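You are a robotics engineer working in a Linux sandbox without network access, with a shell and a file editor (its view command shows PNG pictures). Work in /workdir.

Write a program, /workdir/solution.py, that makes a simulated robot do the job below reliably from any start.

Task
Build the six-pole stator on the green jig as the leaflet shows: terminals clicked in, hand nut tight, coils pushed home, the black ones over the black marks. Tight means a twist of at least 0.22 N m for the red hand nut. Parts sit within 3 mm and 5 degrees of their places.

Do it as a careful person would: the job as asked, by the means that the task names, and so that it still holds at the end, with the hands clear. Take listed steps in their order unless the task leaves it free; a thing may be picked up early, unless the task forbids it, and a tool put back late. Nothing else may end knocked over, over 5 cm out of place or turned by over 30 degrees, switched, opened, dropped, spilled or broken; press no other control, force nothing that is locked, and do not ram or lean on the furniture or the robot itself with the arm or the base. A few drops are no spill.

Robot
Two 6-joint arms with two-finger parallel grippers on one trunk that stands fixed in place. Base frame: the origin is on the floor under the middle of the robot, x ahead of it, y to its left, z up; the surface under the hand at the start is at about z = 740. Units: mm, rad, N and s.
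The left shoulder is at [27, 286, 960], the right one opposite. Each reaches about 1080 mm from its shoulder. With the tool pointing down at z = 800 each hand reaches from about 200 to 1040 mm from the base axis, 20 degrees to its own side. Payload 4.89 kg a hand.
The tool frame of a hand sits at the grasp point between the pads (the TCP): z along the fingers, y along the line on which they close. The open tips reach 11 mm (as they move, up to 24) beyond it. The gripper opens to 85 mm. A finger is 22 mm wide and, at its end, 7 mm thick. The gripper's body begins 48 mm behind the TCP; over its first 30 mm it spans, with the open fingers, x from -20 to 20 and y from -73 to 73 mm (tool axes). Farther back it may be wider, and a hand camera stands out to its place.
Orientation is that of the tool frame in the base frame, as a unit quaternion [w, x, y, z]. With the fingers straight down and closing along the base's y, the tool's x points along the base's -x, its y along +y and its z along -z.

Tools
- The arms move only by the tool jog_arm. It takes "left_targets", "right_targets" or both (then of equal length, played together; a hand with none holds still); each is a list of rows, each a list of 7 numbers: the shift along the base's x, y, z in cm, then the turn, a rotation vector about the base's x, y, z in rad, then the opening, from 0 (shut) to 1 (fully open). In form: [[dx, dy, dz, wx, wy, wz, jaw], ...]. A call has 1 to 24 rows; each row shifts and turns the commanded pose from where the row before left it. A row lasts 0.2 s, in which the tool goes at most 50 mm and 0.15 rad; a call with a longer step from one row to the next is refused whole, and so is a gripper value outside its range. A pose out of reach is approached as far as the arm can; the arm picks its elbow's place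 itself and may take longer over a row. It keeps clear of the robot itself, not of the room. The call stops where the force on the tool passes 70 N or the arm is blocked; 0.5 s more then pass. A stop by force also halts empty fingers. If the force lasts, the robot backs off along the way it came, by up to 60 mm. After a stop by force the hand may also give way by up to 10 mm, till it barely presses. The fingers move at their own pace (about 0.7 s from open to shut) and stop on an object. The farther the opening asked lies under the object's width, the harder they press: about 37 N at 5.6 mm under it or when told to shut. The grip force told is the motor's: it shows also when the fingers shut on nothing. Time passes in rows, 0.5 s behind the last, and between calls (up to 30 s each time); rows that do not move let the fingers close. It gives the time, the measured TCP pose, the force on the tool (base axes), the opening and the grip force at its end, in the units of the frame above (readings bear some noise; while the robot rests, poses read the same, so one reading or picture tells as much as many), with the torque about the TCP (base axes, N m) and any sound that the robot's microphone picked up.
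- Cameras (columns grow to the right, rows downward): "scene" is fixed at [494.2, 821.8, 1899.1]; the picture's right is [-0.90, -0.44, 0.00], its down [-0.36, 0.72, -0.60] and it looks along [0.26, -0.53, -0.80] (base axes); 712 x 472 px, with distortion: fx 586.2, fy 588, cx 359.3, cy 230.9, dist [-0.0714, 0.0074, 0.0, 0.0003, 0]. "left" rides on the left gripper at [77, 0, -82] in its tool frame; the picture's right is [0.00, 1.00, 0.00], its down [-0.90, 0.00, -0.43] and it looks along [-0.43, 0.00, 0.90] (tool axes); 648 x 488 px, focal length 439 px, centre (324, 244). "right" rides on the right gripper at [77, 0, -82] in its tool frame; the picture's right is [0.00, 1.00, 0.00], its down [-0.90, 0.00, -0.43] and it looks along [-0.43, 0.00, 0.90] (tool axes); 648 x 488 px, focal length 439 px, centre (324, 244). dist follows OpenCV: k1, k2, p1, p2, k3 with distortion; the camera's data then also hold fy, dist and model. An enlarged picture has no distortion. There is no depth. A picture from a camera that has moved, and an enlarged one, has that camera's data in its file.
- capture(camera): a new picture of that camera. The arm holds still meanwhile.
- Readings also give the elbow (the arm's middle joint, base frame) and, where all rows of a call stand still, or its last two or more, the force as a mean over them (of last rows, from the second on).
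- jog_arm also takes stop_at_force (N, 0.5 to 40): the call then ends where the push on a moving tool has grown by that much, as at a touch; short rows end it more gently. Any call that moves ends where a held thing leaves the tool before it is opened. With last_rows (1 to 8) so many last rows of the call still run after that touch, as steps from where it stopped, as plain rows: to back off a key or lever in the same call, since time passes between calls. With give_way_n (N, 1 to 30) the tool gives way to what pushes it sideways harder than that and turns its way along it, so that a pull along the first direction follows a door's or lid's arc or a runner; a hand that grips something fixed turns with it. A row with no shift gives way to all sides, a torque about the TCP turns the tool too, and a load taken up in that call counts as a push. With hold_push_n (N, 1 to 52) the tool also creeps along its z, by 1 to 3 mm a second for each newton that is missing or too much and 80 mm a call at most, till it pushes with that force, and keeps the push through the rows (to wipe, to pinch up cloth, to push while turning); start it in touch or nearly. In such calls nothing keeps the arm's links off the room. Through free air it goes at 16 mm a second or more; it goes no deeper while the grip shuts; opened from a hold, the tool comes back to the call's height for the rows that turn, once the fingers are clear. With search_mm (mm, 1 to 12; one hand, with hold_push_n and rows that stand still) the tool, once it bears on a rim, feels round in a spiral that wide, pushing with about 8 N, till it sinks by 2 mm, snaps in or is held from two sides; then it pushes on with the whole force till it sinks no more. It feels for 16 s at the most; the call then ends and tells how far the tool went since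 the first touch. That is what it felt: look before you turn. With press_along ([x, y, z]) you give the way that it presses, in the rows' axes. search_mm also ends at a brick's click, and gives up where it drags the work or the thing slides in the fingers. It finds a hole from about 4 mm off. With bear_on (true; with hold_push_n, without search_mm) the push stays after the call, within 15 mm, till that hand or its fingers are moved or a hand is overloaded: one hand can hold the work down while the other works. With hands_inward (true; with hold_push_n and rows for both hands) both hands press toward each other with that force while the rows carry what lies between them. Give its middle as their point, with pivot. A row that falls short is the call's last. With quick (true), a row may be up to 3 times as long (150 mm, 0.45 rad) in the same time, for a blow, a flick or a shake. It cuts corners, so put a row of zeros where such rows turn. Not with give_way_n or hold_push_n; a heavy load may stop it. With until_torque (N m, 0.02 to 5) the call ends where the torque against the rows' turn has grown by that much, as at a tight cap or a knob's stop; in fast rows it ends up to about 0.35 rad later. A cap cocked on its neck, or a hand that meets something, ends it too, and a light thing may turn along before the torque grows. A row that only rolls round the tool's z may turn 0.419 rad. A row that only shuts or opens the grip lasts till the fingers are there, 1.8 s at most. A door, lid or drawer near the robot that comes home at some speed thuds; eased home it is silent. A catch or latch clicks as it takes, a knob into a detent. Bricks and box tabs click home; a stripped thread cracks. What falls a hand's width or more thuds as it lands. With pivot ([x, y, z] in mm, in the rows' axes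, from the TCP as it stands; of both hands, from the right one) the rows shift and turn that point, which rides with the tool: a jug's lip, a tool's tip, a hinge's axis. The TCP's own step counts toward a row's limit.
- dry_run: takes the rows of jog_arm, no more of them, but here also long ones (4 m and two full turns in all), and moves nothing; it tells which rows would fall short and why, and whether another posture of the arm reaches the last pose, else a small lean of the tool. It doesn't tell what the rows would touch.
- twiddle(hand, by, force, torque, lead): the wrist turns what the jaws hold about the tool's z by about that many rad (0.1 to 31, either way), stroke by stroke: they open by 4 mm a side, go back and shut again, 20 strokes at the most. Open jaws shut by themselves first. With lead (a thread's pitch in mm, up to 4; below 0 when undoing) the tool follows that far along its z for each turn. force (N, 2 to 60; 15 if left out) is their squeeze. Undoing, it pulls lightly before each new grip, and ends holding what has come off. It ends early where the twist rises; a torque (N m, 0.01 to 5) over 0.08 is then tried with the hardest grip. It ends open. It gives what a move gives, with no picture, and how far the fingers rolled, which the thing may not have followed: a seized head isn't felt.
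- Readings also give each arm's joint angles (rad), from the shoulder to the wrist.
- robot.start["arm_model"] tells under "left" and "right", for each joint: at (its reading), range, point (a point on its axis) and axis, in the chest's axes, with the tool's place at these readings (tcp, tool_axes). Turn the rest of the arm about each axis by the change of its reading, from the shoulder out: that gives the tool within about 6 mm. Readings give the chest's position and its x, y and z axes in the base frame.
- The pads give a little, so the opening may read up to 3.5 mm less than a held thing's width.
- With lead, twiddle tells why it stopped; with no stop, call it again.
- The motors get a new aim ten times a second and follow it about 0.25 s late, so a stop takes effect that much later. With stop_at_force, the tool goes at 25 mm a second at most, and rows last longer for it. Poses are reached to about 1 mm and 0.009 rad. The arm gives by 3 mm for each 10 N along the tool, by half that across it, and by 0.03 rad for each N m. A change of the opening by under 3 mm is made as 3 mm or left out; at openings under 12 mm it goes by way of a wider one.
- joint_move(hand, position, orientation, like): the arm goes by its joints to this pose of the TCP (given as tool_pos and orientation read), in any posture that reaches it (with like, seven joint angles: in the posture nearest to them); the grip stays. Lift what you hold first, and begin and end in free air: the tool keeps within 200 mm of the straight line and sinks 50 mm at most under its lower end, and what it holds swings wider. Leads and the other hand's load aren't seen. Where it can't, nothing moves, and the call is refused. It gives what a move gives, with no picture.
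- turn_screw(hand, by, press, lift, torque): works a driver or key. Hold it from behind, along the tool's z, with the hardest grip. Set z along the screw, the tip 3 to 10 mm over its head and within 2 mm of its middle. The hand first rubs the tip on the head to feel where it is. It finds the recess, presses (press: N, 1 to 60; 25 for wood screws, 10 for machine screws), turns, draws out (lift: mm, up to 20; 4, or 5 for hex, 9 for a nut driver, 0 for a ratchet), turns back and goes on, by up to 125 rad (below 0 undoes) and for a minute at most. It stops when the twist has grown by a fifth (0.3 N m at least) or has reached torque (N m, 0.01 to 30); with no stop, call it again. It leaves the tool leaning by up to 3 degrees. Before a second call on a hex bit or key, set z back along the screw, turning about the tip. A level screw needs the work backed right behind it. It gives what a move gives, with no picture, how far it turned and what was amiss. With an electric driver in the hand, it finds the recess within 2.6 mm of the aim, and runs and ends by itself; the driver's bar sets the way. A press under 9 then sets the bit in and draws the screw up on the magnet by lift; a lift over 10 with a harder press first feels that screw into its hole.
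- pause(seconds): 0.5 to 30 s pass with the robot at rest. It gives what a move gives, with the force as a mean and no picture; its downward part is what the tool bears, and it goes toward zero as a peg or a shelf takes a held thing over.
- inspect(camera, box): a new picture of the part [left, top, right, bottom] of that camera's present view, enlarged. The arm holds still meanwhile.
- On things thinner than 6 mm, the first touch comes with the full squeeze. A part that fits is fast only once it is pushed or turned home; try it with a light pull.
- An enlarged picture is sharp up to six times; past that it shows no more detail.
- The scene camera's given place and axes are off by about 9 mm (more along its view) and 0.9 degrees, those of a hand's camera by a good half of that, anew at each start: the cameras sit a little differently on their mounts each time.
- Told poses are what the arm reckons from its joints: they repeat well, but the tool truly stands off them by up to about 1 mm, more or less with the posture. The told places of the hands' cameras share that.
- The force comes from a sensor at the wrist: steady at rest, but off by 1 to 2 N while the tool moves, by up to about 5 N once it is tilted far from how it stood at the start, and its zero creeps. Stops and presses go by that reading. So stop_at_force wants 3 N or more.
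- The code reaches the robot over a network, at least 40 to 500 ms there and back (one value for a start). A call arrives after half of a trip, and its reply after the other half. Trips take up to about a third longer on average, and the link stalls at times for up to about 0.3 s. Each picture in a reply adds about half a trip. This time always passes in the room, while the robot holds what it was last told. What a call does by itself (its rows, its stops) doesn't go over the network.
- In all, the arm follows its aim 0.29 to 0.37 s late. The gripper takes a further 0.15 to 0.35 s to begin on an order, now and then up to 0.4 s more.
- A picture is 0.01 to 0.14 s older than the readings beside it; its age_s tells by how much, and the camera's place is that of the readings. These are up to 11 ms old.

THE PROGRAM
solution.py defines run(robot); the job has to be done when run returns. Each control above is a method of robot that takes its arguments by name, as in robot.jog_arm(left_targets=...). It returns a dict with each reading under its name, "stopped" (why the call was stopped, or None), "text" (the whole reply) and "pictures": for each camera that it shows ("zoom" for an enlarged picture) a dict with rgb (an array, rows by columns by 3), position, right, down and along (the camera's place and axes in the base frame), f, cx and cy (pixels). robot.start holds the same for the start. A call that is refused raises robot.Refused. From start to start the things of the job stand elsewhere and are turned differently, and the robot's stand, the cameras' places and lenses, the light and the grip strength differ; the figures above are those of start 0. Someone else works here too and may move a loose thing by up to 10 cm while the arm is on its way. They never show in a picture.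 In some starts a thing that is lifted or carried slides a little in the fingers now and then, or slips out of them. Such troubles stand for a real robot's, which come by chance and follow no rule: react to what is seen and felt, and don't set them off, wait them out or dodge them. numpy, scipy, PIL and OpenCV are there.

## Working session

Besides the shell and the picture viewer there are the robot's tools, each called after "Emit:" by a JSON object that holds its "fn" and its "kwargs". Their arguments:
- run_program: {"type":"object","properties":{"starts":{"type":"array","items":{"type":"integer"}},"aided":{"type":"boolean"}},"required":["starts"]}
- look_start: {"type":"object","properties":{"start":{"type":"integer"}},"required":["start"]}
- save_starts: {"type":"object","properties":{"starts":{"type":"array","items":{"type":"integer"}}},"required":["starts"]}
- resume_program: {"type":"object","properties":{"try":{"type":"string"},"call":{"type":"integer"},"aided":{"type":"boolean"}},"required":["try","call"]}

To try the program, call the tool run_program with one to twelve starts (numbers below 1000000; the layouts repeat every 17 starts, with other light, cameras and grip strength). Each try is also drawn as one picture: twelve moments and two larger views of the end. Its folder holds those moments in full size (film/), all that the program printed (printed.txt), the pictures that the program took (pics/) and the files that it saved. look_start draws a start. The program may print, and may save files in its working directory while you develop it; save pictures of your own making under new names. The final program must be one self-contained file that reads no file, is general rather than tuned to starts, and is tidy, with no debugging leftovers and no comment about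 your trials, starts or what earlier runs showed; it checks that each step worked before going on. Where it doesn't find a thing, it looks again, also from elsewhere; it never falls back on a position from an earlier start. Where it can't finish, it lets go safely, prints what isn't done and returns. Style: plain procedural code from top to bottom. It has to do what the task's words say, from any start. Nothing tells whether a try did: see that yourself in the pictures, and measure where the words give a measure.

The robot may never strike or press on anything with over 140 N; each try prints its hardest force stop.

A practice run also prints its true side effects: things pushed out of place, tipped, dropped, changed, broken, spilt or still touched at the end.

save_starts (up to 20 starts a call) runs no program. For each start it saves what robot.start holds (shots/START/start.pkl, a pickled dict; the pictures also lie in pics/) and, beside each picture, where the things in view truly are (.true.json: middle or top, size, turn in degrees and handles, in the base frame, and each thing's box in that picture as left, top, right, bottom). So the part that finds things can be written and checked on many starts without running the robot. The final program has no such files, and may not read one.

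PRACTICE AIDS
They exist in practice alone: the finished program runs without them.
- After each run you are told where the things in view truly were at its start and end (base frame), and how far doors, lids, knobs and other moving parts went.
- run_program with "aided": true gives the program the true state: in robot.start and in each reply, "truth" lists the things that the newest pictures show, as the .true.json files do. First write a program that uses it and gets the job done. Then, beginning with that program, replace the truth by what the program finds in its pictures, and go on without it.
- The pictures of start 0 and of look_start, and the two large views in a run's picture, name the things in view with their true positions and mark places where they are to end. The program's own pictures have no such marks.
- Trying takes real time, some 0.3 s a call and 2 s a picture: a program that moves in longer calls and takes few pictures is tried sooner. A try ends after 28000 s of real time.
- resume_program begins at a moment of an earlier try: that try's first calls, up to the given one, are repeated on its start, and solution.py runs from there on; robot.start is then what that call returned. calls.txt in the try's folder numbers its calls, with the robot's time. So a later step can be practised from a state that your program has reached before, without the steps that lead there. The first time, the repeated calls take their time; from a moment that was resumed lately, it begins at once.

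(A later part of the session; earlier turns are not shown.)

```bash
cd /workdir && cat src/h_handle.py src/i_build.py
```

```text
# ----------------------------------------------------------------------------
# Picking up, handing over and setting down. A hold names a hand, its grip,
# the opening that it needs and the pose T of the part.
# ----------------------------------------------------------------------------

def holding(hold):
    width = hold["grip"]["width"]
    return arms[hold["hand"]]["hold"] is not None and width - 5.5 < opening_of(hold["hand"]) < width + 3


def grasp(hold):
    arms[hold["hand"]]["hold"] = hold
    set_opening(hold["hand"], 0)
    return holding(hold)


def release(hand, opening):
    arms[hand]["hold"] = None
    set_opening(hand, opening)


def feel_to(hand, waypoints, force=5.0, step=1.5):
    """Moves slowly until it feels this force. Returns how far it stays short of the last waypoint."""
    way = unit((waypoints[-1] - (waypoints[-2] if len(waypoints) > 1 else arms[hand]["aim"]))[:3, 3])
    jog(hand, waypoints, step=step, stop_at_force=force)
    return (waypoints[-1] - tool_pose(hand))[:3, 3] @ way


def last_look(hand, kind, T):
    """The part's pose as the hand sees it from close by, unless the work hides it; None if it has gone."""
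    view = look(hand, place(T, MIDDLES[kind]), SIZES[kind] + 6)
    sync(hand)
    if in_sight(dict(kind=kind, T=T), view["T"][:3, 3]) < 0.5:
        return T
    T, share = best_of(fit([view], SHAPES[kind], T, (2, 2, 0.3, 0.003, 0.003, 0.05), reach, cover_slabs())
                       for reach in ((0.9, 0.6, 0.4, 0.3), (2.0, 1.2, 0.7, 0.4, 0.3)))
    return T if share > 0.5 else None


def let_go(hold):
    release(hold["hand"], hold["opening"])
    move_by(hold["hand"], hold["back"])
    sync(hold["hand"])


def lift(hold):
    """Grips what lies between the fingers and lifts it. Lets go of it, where it was, if that fails."""
    hand, start = hold["hand"], arms[hold["hand"]]["aim"]
    if grasp(hold) and feel_to(hand, [shifted(start, hold["back"])], 15.0, 5.0) < 5 and holding(hold):
        return True
    if arms[hand]["hold"] and gap(start, arms[hand]["aim"])[0] > 1:
        feel_to(hand, [start], step=2.0)
    let_go(hold)
    return False


def pick_up(part, hold):
    """Comes down on the part, grips and lifts it. Returns whether the hand holds it."""
    hand, G, back = hold["hand"], hold["grip"]["G"], hold["back"]
    T = shifted(hold["T"], 0.5 * part["rise"] * Z)
    forget(part)
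    cell["lead"] = middle_of(part)
    cell["failed"].append(T @ G)
    T = last_look(hand, part["kind"], T) if travel(hand, shifted(T @ G, back), hold["opening"]) else None
    if T is None:
        return False
    short = feel_to(hand, [shifted(T @ G, 0.75 * back), T @ G], step=2.0)
    if short > 2.5:
        let_go(hold)
        return False
    if cell["reply"]["stopped"]:
        move_by(hand, 0.8 * unit(back))
    if not lift(hold):
        return False
    cell.update(lead=None, failed=cell["failed"][:-1])
    return True


def nudge(part, push):
    """Pushes a part, which can't be gripped where it lies, with the fingertips."""
    hand, T, back = push["hand"], push["T"], push["back"]
    forget(part)
    cell["lead"] = middle_of(part) + push["push"]
    cell["failed"].append(T)
    if travel(hand, shifted(T, back), push["opening"]):
        if feel_to(hand, [T], 4.0, 2.0) < 4:
            feel_to(hand, [shifted(arms[hand]["aim"], push["push"] + 0.5 * Z)], 10.0, 2.0)
        feel_to(hand, [shifted(arms[hand]["aim"], back)], 15.0, 5.0)


def held_pose(view, kind, G):
    """Where the view shows the part in the fingers, and how well; it may have slid or swung between the pads."""
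    def fitted(T, reach):
        return fit([view], SHAPES[kind], T, (2.0, 0.4, 1.5, 0.02, 0.08, 0.03), reach, work_slabs(), view["tool"][:3, :3])

    T, fine = view["tool"] @ inverse(G), (0.9, 0.6, 0.4, 0.3)
    best = best_of(fitted(T, reach) for reach in (fine, (2.0, 1.2, *fine[1:])))
    pads = view["tool"] @ pose((0, 0, tip_reach(opening_of(view["hand"])) - 3))
    for enough, span, slides, swings in ((0.88, 3, range(-2, 4), [0]), (0.85, 12, range(0, 16), [0]),
                                         (0.8, 12, range(0, 14, 2), range(-50, 51, 4))):
        if best[1] < enough:
            guesses = [pads @ pose((0, 0, z), turn(a * DEG * Y)) @ inverse(pads) @ T for a in swings for z in slides]
            results = seek(view, SHAPES[kind], guesses, span, min(0.45, SIZES[kind] / 25), work_slabs(), pads[:3, 2])
            rival = best_of(fitted(P, fine) for _, P in results[:6])
            best = rival if rival[1] > best[1] + 0.06 else best
    return best


def true_grip(hold, kind):
    """Looks at the part in the fingers. Returns the grip as it is, or None if the part doesn't show there."""
    hand, G = hold["hand"], hold["grip"]["G"]
    view = look(hand, place(tool_pose(hand) @ inverse(G), MIDDLES[kind]), SIZES[kind] + 8)
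    T, share = held_pose(view, kind, G)
    return inverse(T) @ view["tool"] if share > 0.5 else None


def set_down(kind, hold):
    """Carries the part to the hold's pose on the table and lets it go, unless it is lost on the way."""
    hand, G = hold["hand"], hold["grip"]["G"]
    if not travel(hand, shifted(hold["T"] @ G, HOVER * Z)) or not arms[hand]["hold"]:
        return
    seen = true_grip(hold, kind)
    T = hold["T"] @ G
    if seen is not None and gap(seen, G)[1] < 0.3 and reachable(hand, hold["T"] @ seen):
        T = hold["T"] @ seen
    sync(hand)
    feel_to(hand, [shifted(T, (HOVER - 8) * Z), shifted(T, (-1.0 if seen is not None else -8.0) * Z)], 4.0, 2.0)
    if arms[hand]["hold"]:
        let_go(hold)
        cell["parts"].append(dict(kind=kind, T=hold["T"], share=1.01))


def free_hands(kind):
    """Sets down what a hand still holds."""
    for hand in HANDS:
        for up in (SET_DOWN[kind] + [Z]) * 2:
            hold = arms[hand]["hold"]
            end = hold and best_hold(hand, kind, hold["grip"], set_down_poses(kind, up, free_spot(None)), surroundings(None, -3.0), 67)
            if end:
                set_down(kind, end)


def hand_over(kind, give, meeting, take):
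    """Passes the part from one hand to the other. Returns whether the other has it."""
    giver, taker = give["hand"], take["hand"]
    T, G = meeting["T"], meeting["grip"]["G"]
    arrived = travel(giver, T @ give["grip"]["G"])
    held = true_grip(give, kind) if arrived and holding(give) else None
    if held is None:
        return False
    T = tool_pose(giver) @ inverse(held)
    if not travel(taker, T @ G @ pose((0, 0, -60)), take["grip"]["width"] + 12) or not holding(give):
        return False
    fingers = finger_slabs(tool_pose(giver), opening_of(giver))
    for distance in (24, 10):
        jog(taker, [T @ G @ pose((0, 0, -distance))], step=10.0, rest=2)
        view = look(taker, place(T, MIDDLES[kind]), 18)
        guesses = [P for _, P in seek(view, SHAPES[kind], [T], 4, 0.3, fingers, T[:3, 2])]
        T, share = best_of(fit([view], SHAPES[kind], P, (1.5, 1.5, 1.5, 0.02, 0.02, 0.02), cover=fingers) for P in guesses + [T])
        sync(taker)
    taken = share > 0.5 and holding(give) and feel_to(taker, [T @ G @ pose((0, 0, -6)), T @ G]) < 2.0
    taken = taken and grasp(take)
    if taken:
        release(giver, give["grip"]["width"] + 10)
        move_by(giver, -50 * tool_pose(giver)[:3, 2])
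    else:
        release(taker, take["grip"]["width"] + 12)
        move_by(taker, -60 * tool_pose(taker)[:3, 2])
    return taken


# ----------------------------------------------------------------------------
# Building. A step gives a part's seat in the jig's frame, the way in the seat's
# frame from which it comes, and at what distances it is let go and first meets
# the work.
# ----------------------------------------------------------------------------

NUT_TORQUE = 0.3


def steps():
    def step(kind, seat, release, entry, way=Z):
        return dict(kind=kind, seat=seat, release=release, entry=entry, way=way)

    return ([step("pack", pose(k * PACK_HEIGHT * Z), 2.0, MANDREL_TOP - k * PACK_HEIGHT) for k in range(3)]
            + [step("rivet", pose(hole + (STACK_TOP - 20) * Z), 9.0, 20.0) for hole in RIVET_HOLES]
            + [step("plate", pose(STACK_TOP * Z), 0.0, MANDREL_TOP - STACK_TOP)]
            + [step("terminal", pose(hole + (PLATE_TOP - 5) * Z), 0.0, 5.0) for hole in TERMINAL_HOLES]
            + [step("collar", pose(PLATE_TOP * Z), 6.0, STUD_TOP - PLATE_TOP),
               step("nut", pose(COLLAR_TOP * Z), STUD_TOP - COLLAR_TOP - 2, STUD_TOP - COLLAR_TOP)]
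            + [step("copper coil" if angle % 180 else "black coil", spin(angle * DEG) @ pose((38, 0, STACK_TOP / 2)), 7.0, 25.0, X)
               for angle in (0, 180, 60, 120, 240, 300)])


def seat_in(view, step, cover):
    """The step's seat as this view shows the work that is to take the part."""
    taker = {"rivet": "pack", "terminal": "plate", "black coil": "pack", "copper coil": "pack"}.get(step["kind"])
    base = [part for part in cell["built"] if part["kind"] == taker][-1:]
    shape, T = (SHAPES[taker], base[0]["T"]) if base else (JIG, cell["jig"])
    cover = cover + slabs_of([part for part in cell["built"] if not base or part is not base[0]])
    cover += jig_slabs() if base else []
    found, share = fit([view], shape, T, (1.0, 1.0, 0.5, 0.002, 0.002, 0.02 if base else 0.005), (1.6, 1.0, 0.6, 0.4, 0.3), cover)
    return (found @ inverse(T) if share > 0.4 else np.eye(4)) @ cell["jig"] @ step["seat"]


def line_up(step, hold):
    """Brings the part just before its seat, by looking at both. Returns the tool's pose for the seated part."""
    hand, kind = hold["hand"], step["kind"]
    variant = pose(-step["way"] * step["release"]) @ inverse(cell["jig"] @ step["seat"]) @ hold["T"]
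    before = pose(step["way"] * (step["entry"] + 4.0))
    seat, G = cell["jig"] @ step["seat"], hold["grip"]["G"]
    arrived = travel(hand, lifted(seat @ before @ variant @ G))
    G = true_grip(hold, kind) if arrived and holding(hold) else None
    if G is None:
        return None
    sync(hand)
    for attempt in range(4):
        target = seat @ before @ variant @ G
        if not reachable(hand, target, 0.995):
            return None
        rise = max(0.0, arms[hand]["aim"][2, 3] - target[2, 3]) if attempt == 0 else 0.0
        if feel_to(hand, [shifted(target, rise * Z), target], 6.0, 5.0) > 3.0 or not holding(hold):
            return None
        view = look(hand, place(seat, MIDDLES[kind] + step["way"] * step["entry"] * 0.7), max(SIZES[kind] + 12, 34))
        T, share = held_pose(view, kind, G)
        if share < 0.45:
            return None
        G = inverse(T) @ view["tool"]
        seat = seat_in(view, step, slabs_of([dict(kind=kind, T=T)]))
        sync(hand)
        miss = inverse(seat @ before @ variant) @ T
        if np.linalg.norm(np.cross(miss[:3, 3], variant[:3, :3].T @ step["way"])) < 1.2 and gap(miss, np.eye(4))[1] < 2.5 * DEG:
            break
    return seat @ variant @ G


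def way_of(step):
    return (cell["jig"] @ step["seat"])[:3, :3] @ step["way"]


def slide_in(step, hold):
    """Slides the held part on to where it can be let go. Returns whether it got there."""
    hand, way = hold["hand"], way_of(step)
    for attempt in range(3):
        seated = line_up(step, hold)
        if seated is None:
            return False
        beyond, force = {"terminal": (9.0, 26.0), "plate": (2.0, 6.0), "nut": (4.0, 4.0)}.get(step["kind"], (0.0, 8.0))
        short = feel_to(hand, [shifted(seated, way * (step["entry"] + 1.0)), shifted(seated, way * (step["release"] - beyond))],
                        force, 1.2) - beyond
        if not holding(hold):
            return False
        if short < (2.5 if step["kind"] == "nut" else 1.5):
            return True
        jog(hand, [shifted(seated, way * (step["entry"] + 4.0))], step=4.0)
    return False


def seated_gap(hand, step):
    """How far the part is short of its seat and how askew, as the hand's camera sees it; None if it doesn't show there."""
    kind, nominal = step["kind"], cell["jig"] @ step["seat"]
    view = look(hand, place(nominal, MIDDLES[kind]), max(SIZES[kind] + 12, 34))
    seat = seat_in(view, step, slabs_of([dict(kind=kind, T=nominal)]))
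    cover = slabs_of([part for part in cell["built"] if not np.allclose(part["T"], nominal)]) + jig_slabs()
    turns = spins(360) if kind != "nut" else [spin(a * DEG) for a in range(0, 60, 4)]
    guesses = [seat @ pose(step["way"] * d) @ S for d in np.arange(0, step["entry"], 1.5) for S in turns]
    spread = (*(0.3 + 1.2 * step["way"]), 0.02, 0.02, 0.03)
    results = seek(view, SHAPES[kind], guesses, 0.3, 0.4, cover)[:3]
    T, share = best_of(fit([view], SHAPES[kind], T, spread, (1.0, 0.6, 0.4, 0.3), cover, seat[:3, :3])
                       for T in guesses[:1] + [T for _, T in results])
    short = (T - seat)[:3, 3] @ way_of(step)
    askew = math.acos(min(1.0, (T[:3, :3] @ step["way"]) @ (seat[:3, :3] @ step["way"])))
    return (short, askew) if share > 0.66 and short > -2.0 else None


def look_at_seat(hand, step):
    """Like seated_gap, from where this hand is, if one is given, and then from other sides until the part shows."""
    part = dict(kind=step["kind"], T=cell["jig"] @ step["seat"])
    seen = hand and seated_gap(hand, step)
    for hand, lean, swing in (("left", 0.1, 0.0), ("right", 0.1, 0.0), ("left", 0.4, 1.5), ("left", 0.4, -1.5)):
        T = None if seen else viewing_pose(hand, middle_of(part), 210, 0.0, lean, swing)
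        if T is not None and travel(hand, T, FULL_OPENING):
            seen = seated_gap(hand, step)
    return seen


def twist(hand, sense):
    """Turns the nut on (1) or off (-1) until the turning ends by itself. Returns why it did, or ""."""
    arms[hand]["hold"] = None
    for _ in range(5):
        take_in(cell["robot"].twiddle(hand=hand, by=31 * sense, lead=1.25 * sense, torque=NUT_TORQUE if sense > 0 else 1.0))
        sync(hand)
        arms[hand]["opening"] = opening_of(hand)
        if cell["reply"]["stopped"]:
            break
    return cell["reply"]["stopped"] or ""


def screw_on(step, hold):
    """Runs the nut down the stud and makes it tight. If it doesn't end up so, takes it off again and returns False."""
    tight = "torque asked" in twist(hold["hand"], 1)
    seen = tight and seated_gap(hold["hand"], step)
    if tight and (not seen or seen[0] < 2.0):
        return True
    twist(hold["hand"], -1)
    if lift(hold):
        cell["lead"] = None
    return False


def press_home(step, short):
    """Pushes a coil along its pole, with the fingers astride the pole, or another part down. Returns the hand or None."""
    kind, seat, way = step["kind"], cell["jig"] @ step["seat"], way_of(step)
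    if "coil" in kind:
        opening, force, stances = 16.0, 32.0, [pose((21, 0, tip_reach(16) - 4), DOWN) @ S for S in spins(180)]
    else:
        top = POINTS[kind][:, 2].max()
        opening, force = {"pack": (62.0, 10.0), "plate": (38.0, 10.0), "collar": (14.0, 10.0), "rivet": (0.0, 12.0)}.get(kind, (0.0, 30.0))
        stances = [spin(a * DEG) @ pose((0, 0, top + tip_reach(opening)), DOWN) for a in range(30, 390, 60 if kind == "pack" else 30)]
    fixed = surroundings()[0]
    options = [(clearance(fixed, place(seat @ G, gripper_points(opening)), 3.0) - 0.3 * abs(posture(hand, seat @ G)[1]), hand, G)
               for hand in HANDS for G in stances if reachable(hand, seat @ G) and reachable(hand, shifted(seat @ G, way * (short + 6)))]
    if not options:
        return None
    _, hand, G = max(options, key=lambda option: option[0] + (option[1] == "left"))
    if travel(hand, shifted(seat @ G, way * (short + 6)), opening):
        feel_to(hand, [shifted(seat @ G, -way * force * 0.5)], force, 1.2)
        jog(hand, [shifted(seat @ G, way * 4)], step=1.5)
    move_by(hand, (HOVER + 10) * Z)
    sync(hand)
    return hand


def finish(step, hand, home=True):
    """Looks whether the part sits, and presses it if it doesn't, or isn't known to be home. Returns whether it sits."""
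    kind = step["kind"]
    for pressed in range(3):
        seen = look_at_seat(hand, step)
        if not seen:
            return False
        short, askew = seen
        lenient = pressed == 2 or kind in ("rivet", "nut")
        if (home or pressed) and short < (2.3 if lenient else 1.2) and askew < (4.5 if lenient else 2.5) * DEG:
            return True
        hand = pressed < 2 and kind != "nut" and press_home(step, max(short, 1.0 if home else 3.0))
        if not hand:
            return False


def seat_part(step, hold):
    """Brings the held part into its seat and makes it fast. Returns whether it sits."""
    hand, kind, snaps = hold["hand"], step["kind"], cell["snaps"]
    if not slide_in(step, hold):
        if arms[hand]["hold"]:
            cell["failed"].append(hold["T"] @ hold["grip"]["G"])
            return False
        fell_in = kind != "nut" and math.dist(cell["lead"][:2], (cell["jig"] @ step["seat"])[:2, 3]) < 35
        return fell_in and finish(step, None, kind != "terminal" and "coil" not in kind)
    cell["lead"] = cell["jig"][:3, 3]
    if kind == "nut" and not screw_on(step, hold):
        return False
    let_go(hold)
    if "coil" in kind:
        hand = press_home(step, step["release"]) or hand
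    return finish(step, hand, kind != "terminal" or cell["snaps"] > snaps)


def try_step(step):
    """Finds a part for the step and builds it in, or moves it to where that can be done. Returns whether it sits."""
    part = find_part(step["kind"])
    if part is None:
        return None
    use, how = plan(part, step)
    if use is None:
        part["share"] = 0.6
    elif use == "nudge":
        nudge(part, how)
    elif pick_up(part, how[0]):
        if use == "build":
            return (len(how) == 2 or hand_over(step["kind"], *how)) and seat_part(step, how[-1])
        set_down(step["kind"], how[1])
    return False


def do_step(step):
    """Tries the step anew after any mishap, as long as a part is to be found. Returns whether the part sits."""
    cell.update(record=views_of_work(), failed=[])
    for _ in range(14):
        try:
            done = try_step(step)
        except cell["robot"].Refused:
            done = False
        free_hands(step["kind"])
        if done:
            cell["built"].append(dict(kind=step["kind"], T=cell["jig"] @ step["seat"], step=step))
            cell["lead"] = None
        if done or done is None:
            return bool(done)
    return False


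def build():
    """Does the steps in their order and checks the coils, which sit loosely, once more. Returns what isn't done."""
    to_do = steps()
    while to_do and do_step(to_do[0]):
        to_do.pop(0)
    for part in [] if to_do else [part for part in cell["built"] if "coil" in part["kind"]]:
        if not finish(part["step"], None):
            cell["built"] = [other_part for other_part in cell["built"] if other_part is not part]
            if not do_step(part["step"]):
                to_do.append(part["step"])
    return [step["kind"] for step in to_do]


def run(robot):
    set_up(robot)
    if locate_jig():
        survey()
        left_over = build()
        print("Not done: " + ", ".join(left_over) if left_over else "The stator is built.")
    else:
        print("Nothing is done: the jig wasn't found.")
    for hand in HANDS:
        park(hand)
```

```bash
cd /workdir && cat src/c_fit.py src/e_survey.py; cat dev/dbg.py dev/drop.py dev/res.sh dev/mk.sh dev/edit2.py
```

```text
# ----------------------------------------------------------------------------
# Matching shapes with pictures. A view is a picture with its camera's pose.
# ----------------------------------------------------------------------------

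def project(view, points):
    """Pixel positions and depths of points."""
    local = place(inverse(view["T"]), points)
    depth = np.maximum(local[..., 2], 1.0)
    return view["f"] * local[..., :2] / depth[..., None] + view["centre"], depth


def point_at(view, pixel, height):
    """Where the ray through a pixel meets a level plane."""
    ray = view["T"][:3, :3] @ np.r_[(np.asarray(pixel) - view["centre"]) / view["f"], 1.0]
    return view["T"][:3, 3] + ray * (height - view["T"][2, 3]) / min(ray[2], -1e-3)


def in_frame(view, pixels, border=3):
    u, v = pixels[..., 0], pixels[..., 1]
    return (np.minimum(u, view["rgb"].shape[1] - 1 - u) > border) & (np.minimum(v, view["rgb"].shape[0] - 1 - v) > border)


def visible_edges(view, shape, T, cover=(), most=600):
    """Points and tangents, in the shape's frame, of the edges that the view shows."""
    eye = place(inverse(T), view["T"][:3, 3])
    points, tangents, side1, side2 = shape["edges"].reshape(-1, 4, 3).transpose(1, 0, 2)
    rays = unit(eye - points)
    face1, face2, bend = dot(rays, side1), dot(rays, side2), dot(side1, side2)
    keep = (face1 * face2 < 0) | (((bend < 0.85) | (bend > 0.99999)) & (face1 > 0) & (face2 > 0))
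    keep = np.flatnonzero(keep & (np.abs(dot(rays, tangents)) < 0.95))
    keep = keep[in_frame(view, project(view, place(T, points[keep]))[0])]
    keep = keep[np.linspace(0, len(keep) - 1, min(len(keep), most)).astype(int)]
    keep = keep[~hidden(shape["slabs"], points[keep] + 0.25 * unit(side1[keep] + side2[keep]) + 0.3 * rays[keep], eye)]
    keep = keep[~hidden(view["fingers"] + list(cover), place(T, points[keep]), view["T"][:3, 3], 0.7)]
    return points[keep], tangents[keep]


def edge_normals(view, T, points, tangents):
    pixels, depth = project(view, place(T, points))
    along = unit(project(view, place(T, points + 0.1 * tangents))[0] - pixels)
    return pixels, np.c_[-along[:, 1], along[:, 0]], depth


def smooth_image(view):
    if "smooth" not in view:
        view["smooth"] = cv2.GaussianBlur(view["rgb"].astype(np.float32), (0, 0), 0.7)
    return view["smooth"]


def edge_offsets(view, pixels, normals, reach):
    """How far along each normal the likeliest edge lies, in pixels, and how sure it is (0 to 1)."""
    steps = np.arange(-math.ceil(reach) - 2, math.ceil(reach) + 2.1, 0.5)
    profile = 0
    for aside in (-1.5, 0.0, 1.5):
        spots = (pixels + aside * normals[:, ::-1] * [1, -1])[:, None] + steps[:, None] * normals[:, None]
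        profile = profile + cv2.remap(smooth_image(view), spots.astype(np.float32), None, cv2.INTER_CUBIC,
                                      borderMode=cv2.BORDER_REPLICATE) / 3
    change = profile[:, 3:] - profile[:, :-3]
    slope = np.sqrt(dot(change, change)) / 1.5
    middle = slope[:, 1:-1]
    at = (steps[3:] + steps[:-3])[1:-1] / 2
    peak = (middle >= slope[:, :-2]) & (middle > slope[:, 2:])
    merit = peak * np.sqrt(middle) * np.exp(-(at / reach) ** 2)
    best, row = merit.argmax(1), np.arange(len(pixels))
    before, here, after = slope[row, best], slope[row, best + 1], slope[row, best + 2]
    fraction = np.clip(0.5 * (before - after) / np.minimum(before - 2 * here + after, -1e-6), -0.5, 0.5)
    return at[best] + 0.5 * fraction, peak[row, best] * np.clip((here - 2.0) / 6.0, 0, 1)


def fit(views, shape, start, spread, reach=(2.0, 1.2, 0.7, 0.4, 0.3), cover=(), axes=None, most=600):
    """Pulls the shape's edges onto those in the views.

    spread tells how far the pose may leave start: three shifts and three turns, along axes.
    Returns the pose and the share of the visible edges that were found.
    """
    T, axes = start.copy(), np.eye(3) if axes is None else axes
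    stiffness = np.diag(1 / np.asarray(spread, float) ** 2)
    share = 0.0
    for width in reach:
        marks = []
        for view in views:
            points, tangents = visible_edges(view, shape, T, cover, most)
            if len(points) < 8:
                continue
            pixels, normals, depth = edge_normals(view, T, points, tangents)
            pixel_reach = max(1.6, width * view["f"] / np.median(depth))
            offsets, sure = edge_offsets(view, pixels, normals, pixel_reach)
            marks.append((view, points, normals, pixels + offsets[:, None] * normals, sure, pixel_reach))
        if not marks:
            return start, 0.0
        for _ in range(3):
            away = np.r_[(T[:3, 3] - start[:3, 3]) @ axes, turn_of(T[:3, :3] @ start[:3, :3].T) @ axes]
            left, right, found = stiffness.copy(), -stiffness @ away, []
            for view, points, normals, targets, sure, pixel_reach in marks:
                world = place(T, points)
                pixels, depth = project(view, world)
                miss = dot(targets - pixels, normals)
                slant = dot(view["centre"] - pixels, normals)
                pull = (np.c_[view["f"] * normals, slant] / depth[:, None]) @ view["T"][:3, :3].T
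                rows = np.c_[pull @ axes, np.cross(world - T[:3, 3], pull) @ axes]
                scale = max(0.5, 0.35 * pixel_reach)
                weight = 0.15 * sure / (1 + (miss / scale) ** 2) ** 2 / scale ** 2
                left += rows.T @ (rows * weight[:, None])
                right += rows.T @ (weight * miss)
                found.append((sure > 0.15) & (np.abs(miss) < np.maximum(0.9, 0.2 * view["f"] / depth)))
            step = np.linalg.solve(left, right)
            T = pose(T[:3, 3] + axes @ step[:3], turn(axes @ step[3:]) @ T[:3, :3])
        share = np.concatenate(found).sum() / max(40, sum(map(len, found)))
    return T, share


def edge_maps(view, scale):
    """For eight directions, how clearly an edge runs through each pixel of the shrunk picture."""
    if view.get("scale") != scale:
        small = cv2.resize(view["rgb"].astype(np.float32), None, fx=scale, fy=scale, interpolation=cv2.INTER_AREA)
        small = cv2.GaussianBlur(small, (0, 0), 0.6)
        dx, dy = cv2.Sobel(small, -1, 1, 0) / 8, cv2.Sobel(small, -1, 0, 1) / 8
        xx, xy, yy = dot(dx, dx), dot(dx, dy), dot(dy, dy)
        strength = np.sqrt(xx + yy)
        strength = np.maximum(strength - 2.0, 0) / (strength + 6.0)
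        cosine, sine = (xx - yy) / (xx + yy + 1e-6), 2 * xy / (xx + yy + 1e-6)
        agree = [0.5 + 0.5 * math.cos(a) * cosine + 0.5 * math.sin(a) * sine for a in np.arange(8) * math.pi / 4]
        view.update(scale=scale, maps=[cv2.GaussianBlur(strength * np.square(share * share), (0, 0), 0.6) for share in agree])
    return view["maps"]


def seek_scale(view, point, grain):
    """How much the picture may be shrunk for a pixel to span this grain at the point."""
    return min(1.0, round(project(view, point)[1] / view["f"] / grain, 2))


def seek(view, shape, guesses, span, grain=0.6, cover=(), plane=Z, peaks=1, scale=None):
    """Slides each guessed pose over the picture by up to span; returns (score, pose), best first."""
    scale = scale or seek_scale(view, guesses[0][:3, 3], grain)
    room = math.ceil(span * view["f"] / project(view, guesses[0][:3, 3])[1] * scale)
    padded = [cv2.copyMakeBorder(m, *[room + 1] * 4, cv2.BORDER_CONSTANT, value=0) for m in edge_maps(view, scale)]
    results = []
    for T in guesses:
        points, tangents = visible_edges(view, shape, T, (), 240)
        shown = ~hidden(cover, place(T, points), view["T"][:3, 3], 0.7)
        if shown.sum() < 12:
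            continue
        pixels, normals, _ = edge_normals(view, T, points[shown], tangents[shown])
        cells = np.round((pixels + 0.5) * scale + 0.5).astype(int)
        kinds = np.round(np.arctan2(normals[:, 1], normals[:, 0]) * 8 / math.pi).astype(int) % 8
        total = np.zeros((2 * room + 1, 2 * room + 1), np.float32)
        for (u, v), k in zip(cells, kinds):
            total += padded[k][v:v + 2 * room + 1, u:u + 2 * room + 1]
        for _ in range(peaks):
            v, u = np.unravel_index(total.argmax(), total.shape)
            pixel = project(view, T[:3, 3])[0] + np.array([u - room, v - room]) / scale
            ray = view["T"][:3, :3] @ np.r_[(pixel - view["centre"]) / view["f"], 1.0]
            at = view["T"][:3, 3] + ray * ((T[:3, 3] - view["T"][:3, 3]) @ plane) / (ray @ plane)
            results.append((total[v, u] / (len(cells) + 0.4 * np.sum(~shown) + 10), pose(at, T[:3, :3])))
            cv2.circle(total, (int(u), int(v)), 12, 0, -1)
    return sorted(results, key=lambda result: -result[0])


def sweep(view, shape, guesses, grain, peaks):
    """Like seek, but over the whole view, which it redraws as seen from far above the shape's top."""
    top = place(guesses[0], shape["edges"][:, :3])[:, 2].max()
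    middle = point_at(view, view["centre"], top)
    span = min(450.0, 0.9 * np.linalg.norm(middle - view["T"][:3, 3]))
    steps = np.arange(-span, span, grain)
    points = middle + np.dstack([*np.meshgrid(steps, -steps), np.zeros((len(steps), len(steps)))])
    pixels, depth = project(view, points)
    blurred = cv2.GaussianBlur(view["rgb"], (0, 0), 0.4 * grain * view["f"] / np.median(depth))
    above = dict(rgb=cv2.remap(blurred, pixels.astype(np.float32), None, cv2.INTER_LINEAR, borderMode=cv2.BORDER_REPLICATE),
                 f=1e4 / grain, centre=np.full(2, span / grain), T=pose(middle + 1e4 * Z, turn(math.pi * X)), fingers=[])
    return seek(above, shape, [shifted(T, np.r_[middle[:2], 0]) for T in guesses], span, grain, peaks=peaks)


# ----------------------------------------------------------------------------
# Finding the jig, and by it how the hand cameras truly sit.
# ----------------------------------------------------------------------------

OVERVIEW = [(x * side, y) for y, side in ((300, 1), (70, -1), (-150, 1), (-370, -1)) for x in (-125, 125)]


def nearer_hand(point):
    return min(HANDS, key=lambda hand: math.dist(arms[hand]["base"], point))


def view_from_above(point, distance=390.0, lean=0.0, swing=0.0):
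    """A whole view of this point, or None if no hand can take one."""
    for hand in (nearer_hand(point), other(nearer_hand(point))):
        T = viewing_pose(hand, point, distance, 0.0, lean, swing)
        if T is not None:
            travel(hand, T, FULL_OPENING)
            return look(hand)
    return None


def table_relative(view):
    """The picture's colours as multiples of the table's."""
    if "relative" not in view:
        image = smooth_image(view) + 1
        sample = image[::4, ::4].reshape(-1, 3)
        sample = sample[(sample.min(1) > 0.62 * sample.max(1)) & (sample.sum(1) >= np.median(sample.sum(1)))]
        view["relative"] = image / (np.median(sample, 0) if len(sample) > 50 else 150.0).astype(np.float32)
    return view["relative"]


def blobs(view, mask, height):
    """Place, on a level plane, and seen area in square mm of each patch of the mask."""
    _, _, sizes, middles = cv2.connectedComponentsWithStats(mask.astype(np.uint8))
    found = []
    for size, middle in zip(sizes[1:, cv2.CC_STAT_AREA], middles[1:]):
        point = point_at(view, middle, height)
        if size >= 8 and np.linalg.norm(point - view["T"][:3, 3]) < 620:
            found.append((point, size * (project(view, point)[1] / view["f"]) ** 2))
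    return found


def best_of(fits):
    return max(fits, key=lambda result: result[1], default=(None, 0.0))


def find_jig():
    """Looks over the table until it sees the jig. Returns its rough pose, or None."""
    for x, y in ((700, 100), (780, 200), (620, 0), (780, -100), (600, 300), (600, -280), (800, 420), (800, -380), (450, 0)):
        view = view_from_above(np.array([x, y, cell["table"]]), 430)
        if view is None:
            continue
        red, green, blue = table_relative(view).transpose(2, 0, 1)
        for point, area in blobs(view, (green > 1.25 * red) & (green > 1.08 * blue), cell["table"] + 12):
            if 11000 < area < 28000:
                seat = np.r_[point[:2], cell["table"] + JIG_HEIGHT]
                results = seek(view, JIG, [pose(seat) @ spin(a * DEG) for a in range(0, 360, 4)], 35, 1.2)
                T, share = best_of(fit([view], JIG, T, (15, 15, 15, 0.02, 0.02, 0.1), (4, 3, 2, 1.2, 0.8)) for _, T in results[:4])
                if share > 0.6:
                    return T
    return None


def calibrate(hand, jig):
    """Looks at the jig from several sides and works out where the camera sits. Returns the jig's pose or None."""
    seen = []
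    middle = place(jig, (0, 0, -5))
    for roll, lean, swing in ((0, -0.3, 0), (-1.2, 0, 0), (-2.2, 0.3, 0), (0, 0.6, 0.5), (0, 0.6, -0.5), (1.2, 0, 0), (2.2, 0.3, 0)):
        T = viewing_pose(hand, middle, 260, roll, lean, swing)
        if T is None or place(T, (0, 0, 11))[2] < cell["table"] + JIG_HEIGHT + 85:
            continue
        travel(hand, T, FULL_OPENING)
        view = look(hand, middle, 80)
        for _, T in seek(view, JIG, [jig @ spin(a * DEG) for a in (-3, 0, 3)], 25)[:1]:
            T, share = fit([view], JIG, T, (15, 15, 15, 0.03, 0.03, 0.05), (3, 2, 1.2, 0.7, 0.4, 0.3))
            if share > 0.6:
                seen.append((view["tool"], inverse(view["T"]) @ T))
    if len(seen) < 4:
        return None

    def unpack(x):
        return pose(x[:3], turn(x[3:6])), jig @ pose(x[6:9], turn(x[9:12]))

    def misses(x):
        mount, T = unpack(x)
        errors = [inverse(T) @ tool @ CAMERA_MOUNT @ mount @ in_camera for tool, in_camera in seen]
        return np.concatenate([np.r_[E[:3, 3], 150 * turn_of(E[:3, :3])] / 0.2 for E in errors] + [x[:3] / 6, x[3:6] / 0.01])

    solved = least_squares(misses, np.zeros(12), loss="soft_l1")
    solved = least_squares(misses, solved.x, loss="cauchy", f_scale=2.0)
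    arms[hand]["mount"], T = unpack(solved.x)
    return T


def locate_jig():
    """Finds the jig and makes both arms agree on its place."""
    rough = find_jig()
    by_right = None if rough is None else calibrate("right", rough)
    by_left = None if by_right is None else calibrate("left", rough)
    if by_left is None:
        return False
    cell["jig"] = pose(by_left[:3, 3]) @ spin(math.atan2(by_left[1, 0], by_left[0, 0]))
    cell["table"] = by_left[2, 3] - JIG_HEIGHT
    arms["right"]["shift"] = (by_left - by_right)[:3, 3]
    return True


# ---- development logging (not part of the final program) ----
import pickle as _pk, time as _tm, sys as _sys, os as _os
from PIL import Image as _Im
np.set_printoptions(precision=2,suppress=True,linewidth=200)
_D=dict(depth=0,n=0,calls=0,log=None,last=None)
def _p(*a):
    if _D['log'] is None: _D['log']=open('trace.txt','w')
    print(' '*_D['depth']+' '.join(str(x) for x in a),file=_D['log'],flush=True)
def _ps(T):
    J=cell['jig'] if cell.get('jig') is not None else np.eye(4)
    return f"{T[:3,3].round(2)} r{(turn_of(T[:3,:3])/DEG).round(1)}"
def _s(x):
    if isinstance(x,np.ndarray) and x.shape==(4,4): return _ps(x)
    if isinstance(x,np.ndarray) and x.size>6: return 'arr'
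    if isinstance(x,dict) and 'grip' in x:
        T=x['T']@x['grip']['G']; G=x['grip']['G']
        return f"<{x.get('hand')} w{x['grip']['width']} o{x.get('opening')} c{x.get('cost',0):.1f} tilt{math.degrees(math.acos(min(1,-T[2,2]))):.0f} tool{T[:3,3].round()} G{G[:3,3].round(1)}>"
    if isinstance(x,dict) and 'seat' in x: return f"<step {x['kind']} {x['seat'][:3,3].round()}>"
    if isinstance(x,dict) and 'kind' in x: return f"<{x['kind']} {middle_of(x).round(1)} up{x['T'][2,:3].round(2)} s{x.get('share',0):.2f} rise{x.get('rise',0):.2f}>"
    if isinstance(x,dict) and 'rgb' in x: return f"view{x.get('id')}"
    if isinstance(x,(tuple,list)): return '('+', '.join(_s(y) for y in x[:4])+')'
    if isinstance(x,dict): return '{}'
    if isinstance(x,float): return f'{x:.2f}'
    return str(x)
def _trace(name,args=True):
    f=globals().get(name)
    if f is None: return
    def g(*a,**k):
        _p(f"> {name}",*([_s(x) for x in a] if args else []),f"t={cell['reply'].get('time_s')} call={_D['calls']}"); _D['depth']+=1; t=_tm.process_time()
        try: r=f(*a,**k)
        finally: _D['depth']-=1
        _p(f"< {name}",_s(r),f"cpu{_tm.process_time()-t:.0f}"); return r
    globals()[name]=g
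for _n in _os.environ.get('TR','locate_jig survey examine pick_up true_grip set_down hand_over line_up slide_in seated_gap screw_on twist press_home finish search do_step stray_on_work nudge').split(): _trace(_n)
for _n in 'best_move best_handover best_shift best_nudge'.split(): _trace(_n,False)
_look=look
def look(*a,**k):
    v=_look(*a,**k); v['id']=_D['n']; _D['n']+=1; v['call']=_D['calls']; return v
_fit=fit
def fit(views,shape,start,spread,*a,**k):
    T,share=_fit(views,shape,start,spread,*a,**k)
    who=_sys._getframe(1).f_code.co_qualname.split('.')[0]
    if who in('triangulated','pick_up','held_pose','hand_over','seat_in','seated_gap','keyed') or who.startswith('see_'):
        name=[n for n,s in SHAPES.items() if s is shape]; name=name[0] if name else 'jig' if shape is JIG else 'shape'
        if who!='keyed' and not(who=='triangulated' and len(views)==1):
            _p(f"fit[{who}] {name} v{views[-1].get('id')} share {share:.2f} moved {(T-start)[:3,3].round(2)} {(turn_of(T[:3,:3]@start[:3,:3].T)/DEG).round(1)}")
        cover=k.get('cover',a[1] if len(a)>1 else ())
        for v in views:
            best=v.setdefault('marks',{})
            if share>best.get(name,(-1,))[0]:
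                best[name]=(share,project(v,place(T,visible_edges(v,shape,T,cover)[0]))[0])
                im=np.ascontiguousarray(v['rgb']).copy()
                for i,(sh,px) in enumerate(best.values()):
                    for u,w in px: cv2.circle(im,(int(u*16),int(w*16)),10,[(255,0,255),(0,255,255),(0,255,0)][i%3],-1,cv2.LINE_AA,4)
                cv2.putText(im,f"v{v.get('id')} {who} "+' '.join(f'{n} {b[0]:.2f}' for n,b in best.items()),(4,16),0,.55,(255,255,0),2)
                _os.makedirs('ov',exist_ok=True); _Im.fromarray(im).save(f"ov/{v.get('id'):03d}.jpg",quality=85)
    return T,share
_run=run
def run(robot):
    for name in('jog_arm','twiddle','capture','inspect','pause','joint_move'):
        def w(f=getattr(robot,name),name=name,**k):
            r=f(**k); _D['calls']+=1
            if name in('capture','inspect'): return r
            h='left' if 'left_targets' in k or k.get('hand')=='left' else 'right'
            extra=[l for l in r['text'].split('\n') if not l.startswith(('time_s','left_','right_','chest','left joints','right joints'))]
            opts={a:b for a,b in k.items() if 'targets' not in a}
            if opts or extra or r['stopped'] or (name=='jog_arm' and len(k[h+'_targets'])==1):
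                _p(f"#{_D['calls']} {name} {h} {opts} pos{r[h+'_tool_pos']} F{r[h+'_contact_force']} M{r[h+'_wrist_torque']} open {r[h+'_opening']} g{r[h+'_gripper_force']} stop={r['stopped']}",' | '.join(extra))
            return r
        setattr(robot,name,w)
    _do=globals()['do_step']
    def do_step(step):
        _os.makedirs('st',exist_ok=True)
        strip=lambda L:[{k:v for k,v in p.items() if k!='seen'} for p in L]
        _pk.dump(dict(arms=arms,table=cell['table'],jig=cell['jig'],parts=strip(cell['parts']),built=strip(cell['built']),fix=_D.get('fix'),calls=_D['calls']),open(f"st/{len(cell['built']):02d}.pkl",'wb'))
        if not cell['built']:
            for p in cell['parts']: _p('known',_s(p))
        return _do(step)
    globals()['do_step']=do_step
    _add=globals()['add_fixture']
    def add_fixture(shape,T):
        n=[k for k in('JIG','LEAFLET','RACK','PEDESTAL') if globals()[k] is shape][0]; _D.setdefault('fix',[]).append((n,T)); _p('fixture',n,_ps(T)); _add(shape,T)
    globals()['add_fixture']=add_fixture
    if 'RESUME' in globals():
        st=_pk.loads(RESUME)
        def _set_up(robot):
            cell.update(robot=robot,reply=robot.start,parts=st['parts'],fixtures=[],built=st['built'],table=st['table'],jig=st['jig'],snaps=0,lead=None,failed=[],record=[])
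            arms.update(st['arms']); _D['calls']=st['calls']
            for n,T in st['fix']: add_fixture(globals()[n],T)
            if 'pictures' not in robot.start or 'left' not in robot.start['pictures']: robot.start['pictures']={h:robot.capture(camera=h)['pictures'][h] for h in HANDS}
            cell['reply']=robot.pause(seconds=0.5)
        _steps=steps
        globals().update(set_up=_set_up,locate_jig=lambda:True,survey=lambda:None,steps=lambda:_steps()[len(st['built']):globals().get('UNTIL',99)])
    _run(robot)
_strays_in=strays_in
def strays_in(pairs,kind):
    keep=lambda v:{k:v[k] for k in('rgb','f','centre','hand','tool','T','id')}
    _os.makedirs('stray',exist_ok=True)
    _pk.dump(dict(kind=kind,views=[keep(v) for v,_ in pairs],before=[keep(v) for _,v in pairs],jig=cell['jig'],table=cell['table'],built=cell['built'],parts=cell['parts'],fix=_D.get('fix'),arms=arms),open(f"stray/{pairs[0][0]['id']:03d}.pkl",'wb'))
    r=_strays_in(pairs,kind); _p('strays',pairs[0][0]['id'],[(place(T,MIDDLES[kind])-cell['jig'][:3,3]).round() for T in r]); return r
_plan=plan
def plan(part,step):
    r=_plan(part,step)
    if math.dist(middle_of(part)[:2],cell['jig'][:2,3])<120 or r[0] not in('build','shift'):
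        _os.makedirs('pl',exist_ok=True); _p('! plan',_s(part),'rel',(middle_of(part)-cell['jig'][:3,3]).round(),r[0],f"pl/{_D['calls']:04d}.pkl")
        _pk.dump(dict(part=part,jig=cell['jig'],table=cell['table'],built=cell['built'],parts=[p for p in cell['parts'] if p is not part],fix=_D.get('fix'),arms=arms,failed=cell['failed']),open(f"pl/{_D['calls']:04d}.pkl",'wb'))
    return r
_held_pose=held_pose
def held_pose(view,kind,G):
    r=_held_pose(view,kind,G); _os.makedirs('held',exist_ok=True)
    if r[1]<0.85 or view['id']%4==0:
        _pk.dump(dict(view={k:view[k] for k in('rgb','f','centre','hand','tool','T','id')},kind=kind,G=G,opening=opening_of(view['hand']),jig=cell['jig'],table=cell['table'],built=cell['built']),open(f"held/{view['id']:03d}.pkl",'wb'))
    _p(f"held v{view['id']} {kind} {r[1]:.2f} slid",(inverse(view['tool'])@r[0]@G)[:3,3].round(1),(turn_of((inverse(view['tool'])@r[0]@G)[:3,:3])/DEG).round(1))
    return r

# dev only: lets go of parts over the jig once, to practise recovery
import random as _rd
_slide=slide_in; _dropped=set()
def slide_in(step,hold):
    n=len(cell['built']); _rd.seed(int(cell['jig'][0,3]*1000)+n)
    if n not in _dropped and _rd.random()<DROP_P:
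        _dropped.add(n); hand=hold['hand']; T=lifted(hold["T"]@hold["grip"]["G"])
        T=shifted(T,_rd.uniform(0,55)*heading(_rd.uniform(0,6.3)))
        if travel(hand,T) and holding(hold):
            _p('! dropping',step['kind'],(place(T,(0,0,20))-cell['jig'][:3,3]).round())
            h=arms[hand]['hold']; release(hand,hold['grip']['width']+8); arms[hand]['hold']=h; set_opening(hand,0)
            return False
        return False
    return _slide(step,hold)
DROP_P=0.25
#!/bin/bash
# res.sh RUN STEP [UNTIL]: solution.py that resumes before that step; prints the call number
cd /workdir; python3 - "$@" <<'P'
import sys,pickle,base64
b=open(f'runs/{sys.argv[1]}/st/{int(sys.argv[2]):02d}.pkl','rb').read()
open('/tmp/res.py','w').write(f"\nimport base64\nRESUME=base64.b64decode('{base64.b64encode(b).decode()}')\nUNTIL={sys.argv[3] if len(sys.argv)>3 else 99}\n")
print('call',pickle.loads(b)['calls'])
P
dev/mk.sh dev/dbg.py /tmp/res.py
#!/bin/bash
cd /workdir; cat src/[a-y]_*.py "$@" > solution.py; python3 -c "import solution"
def sub(f,a,b):
    s=open(f).read(); assert s.count(a)==1,(f,a,s.count(a)); open(f,'w').write(s.replace(a,b))
```

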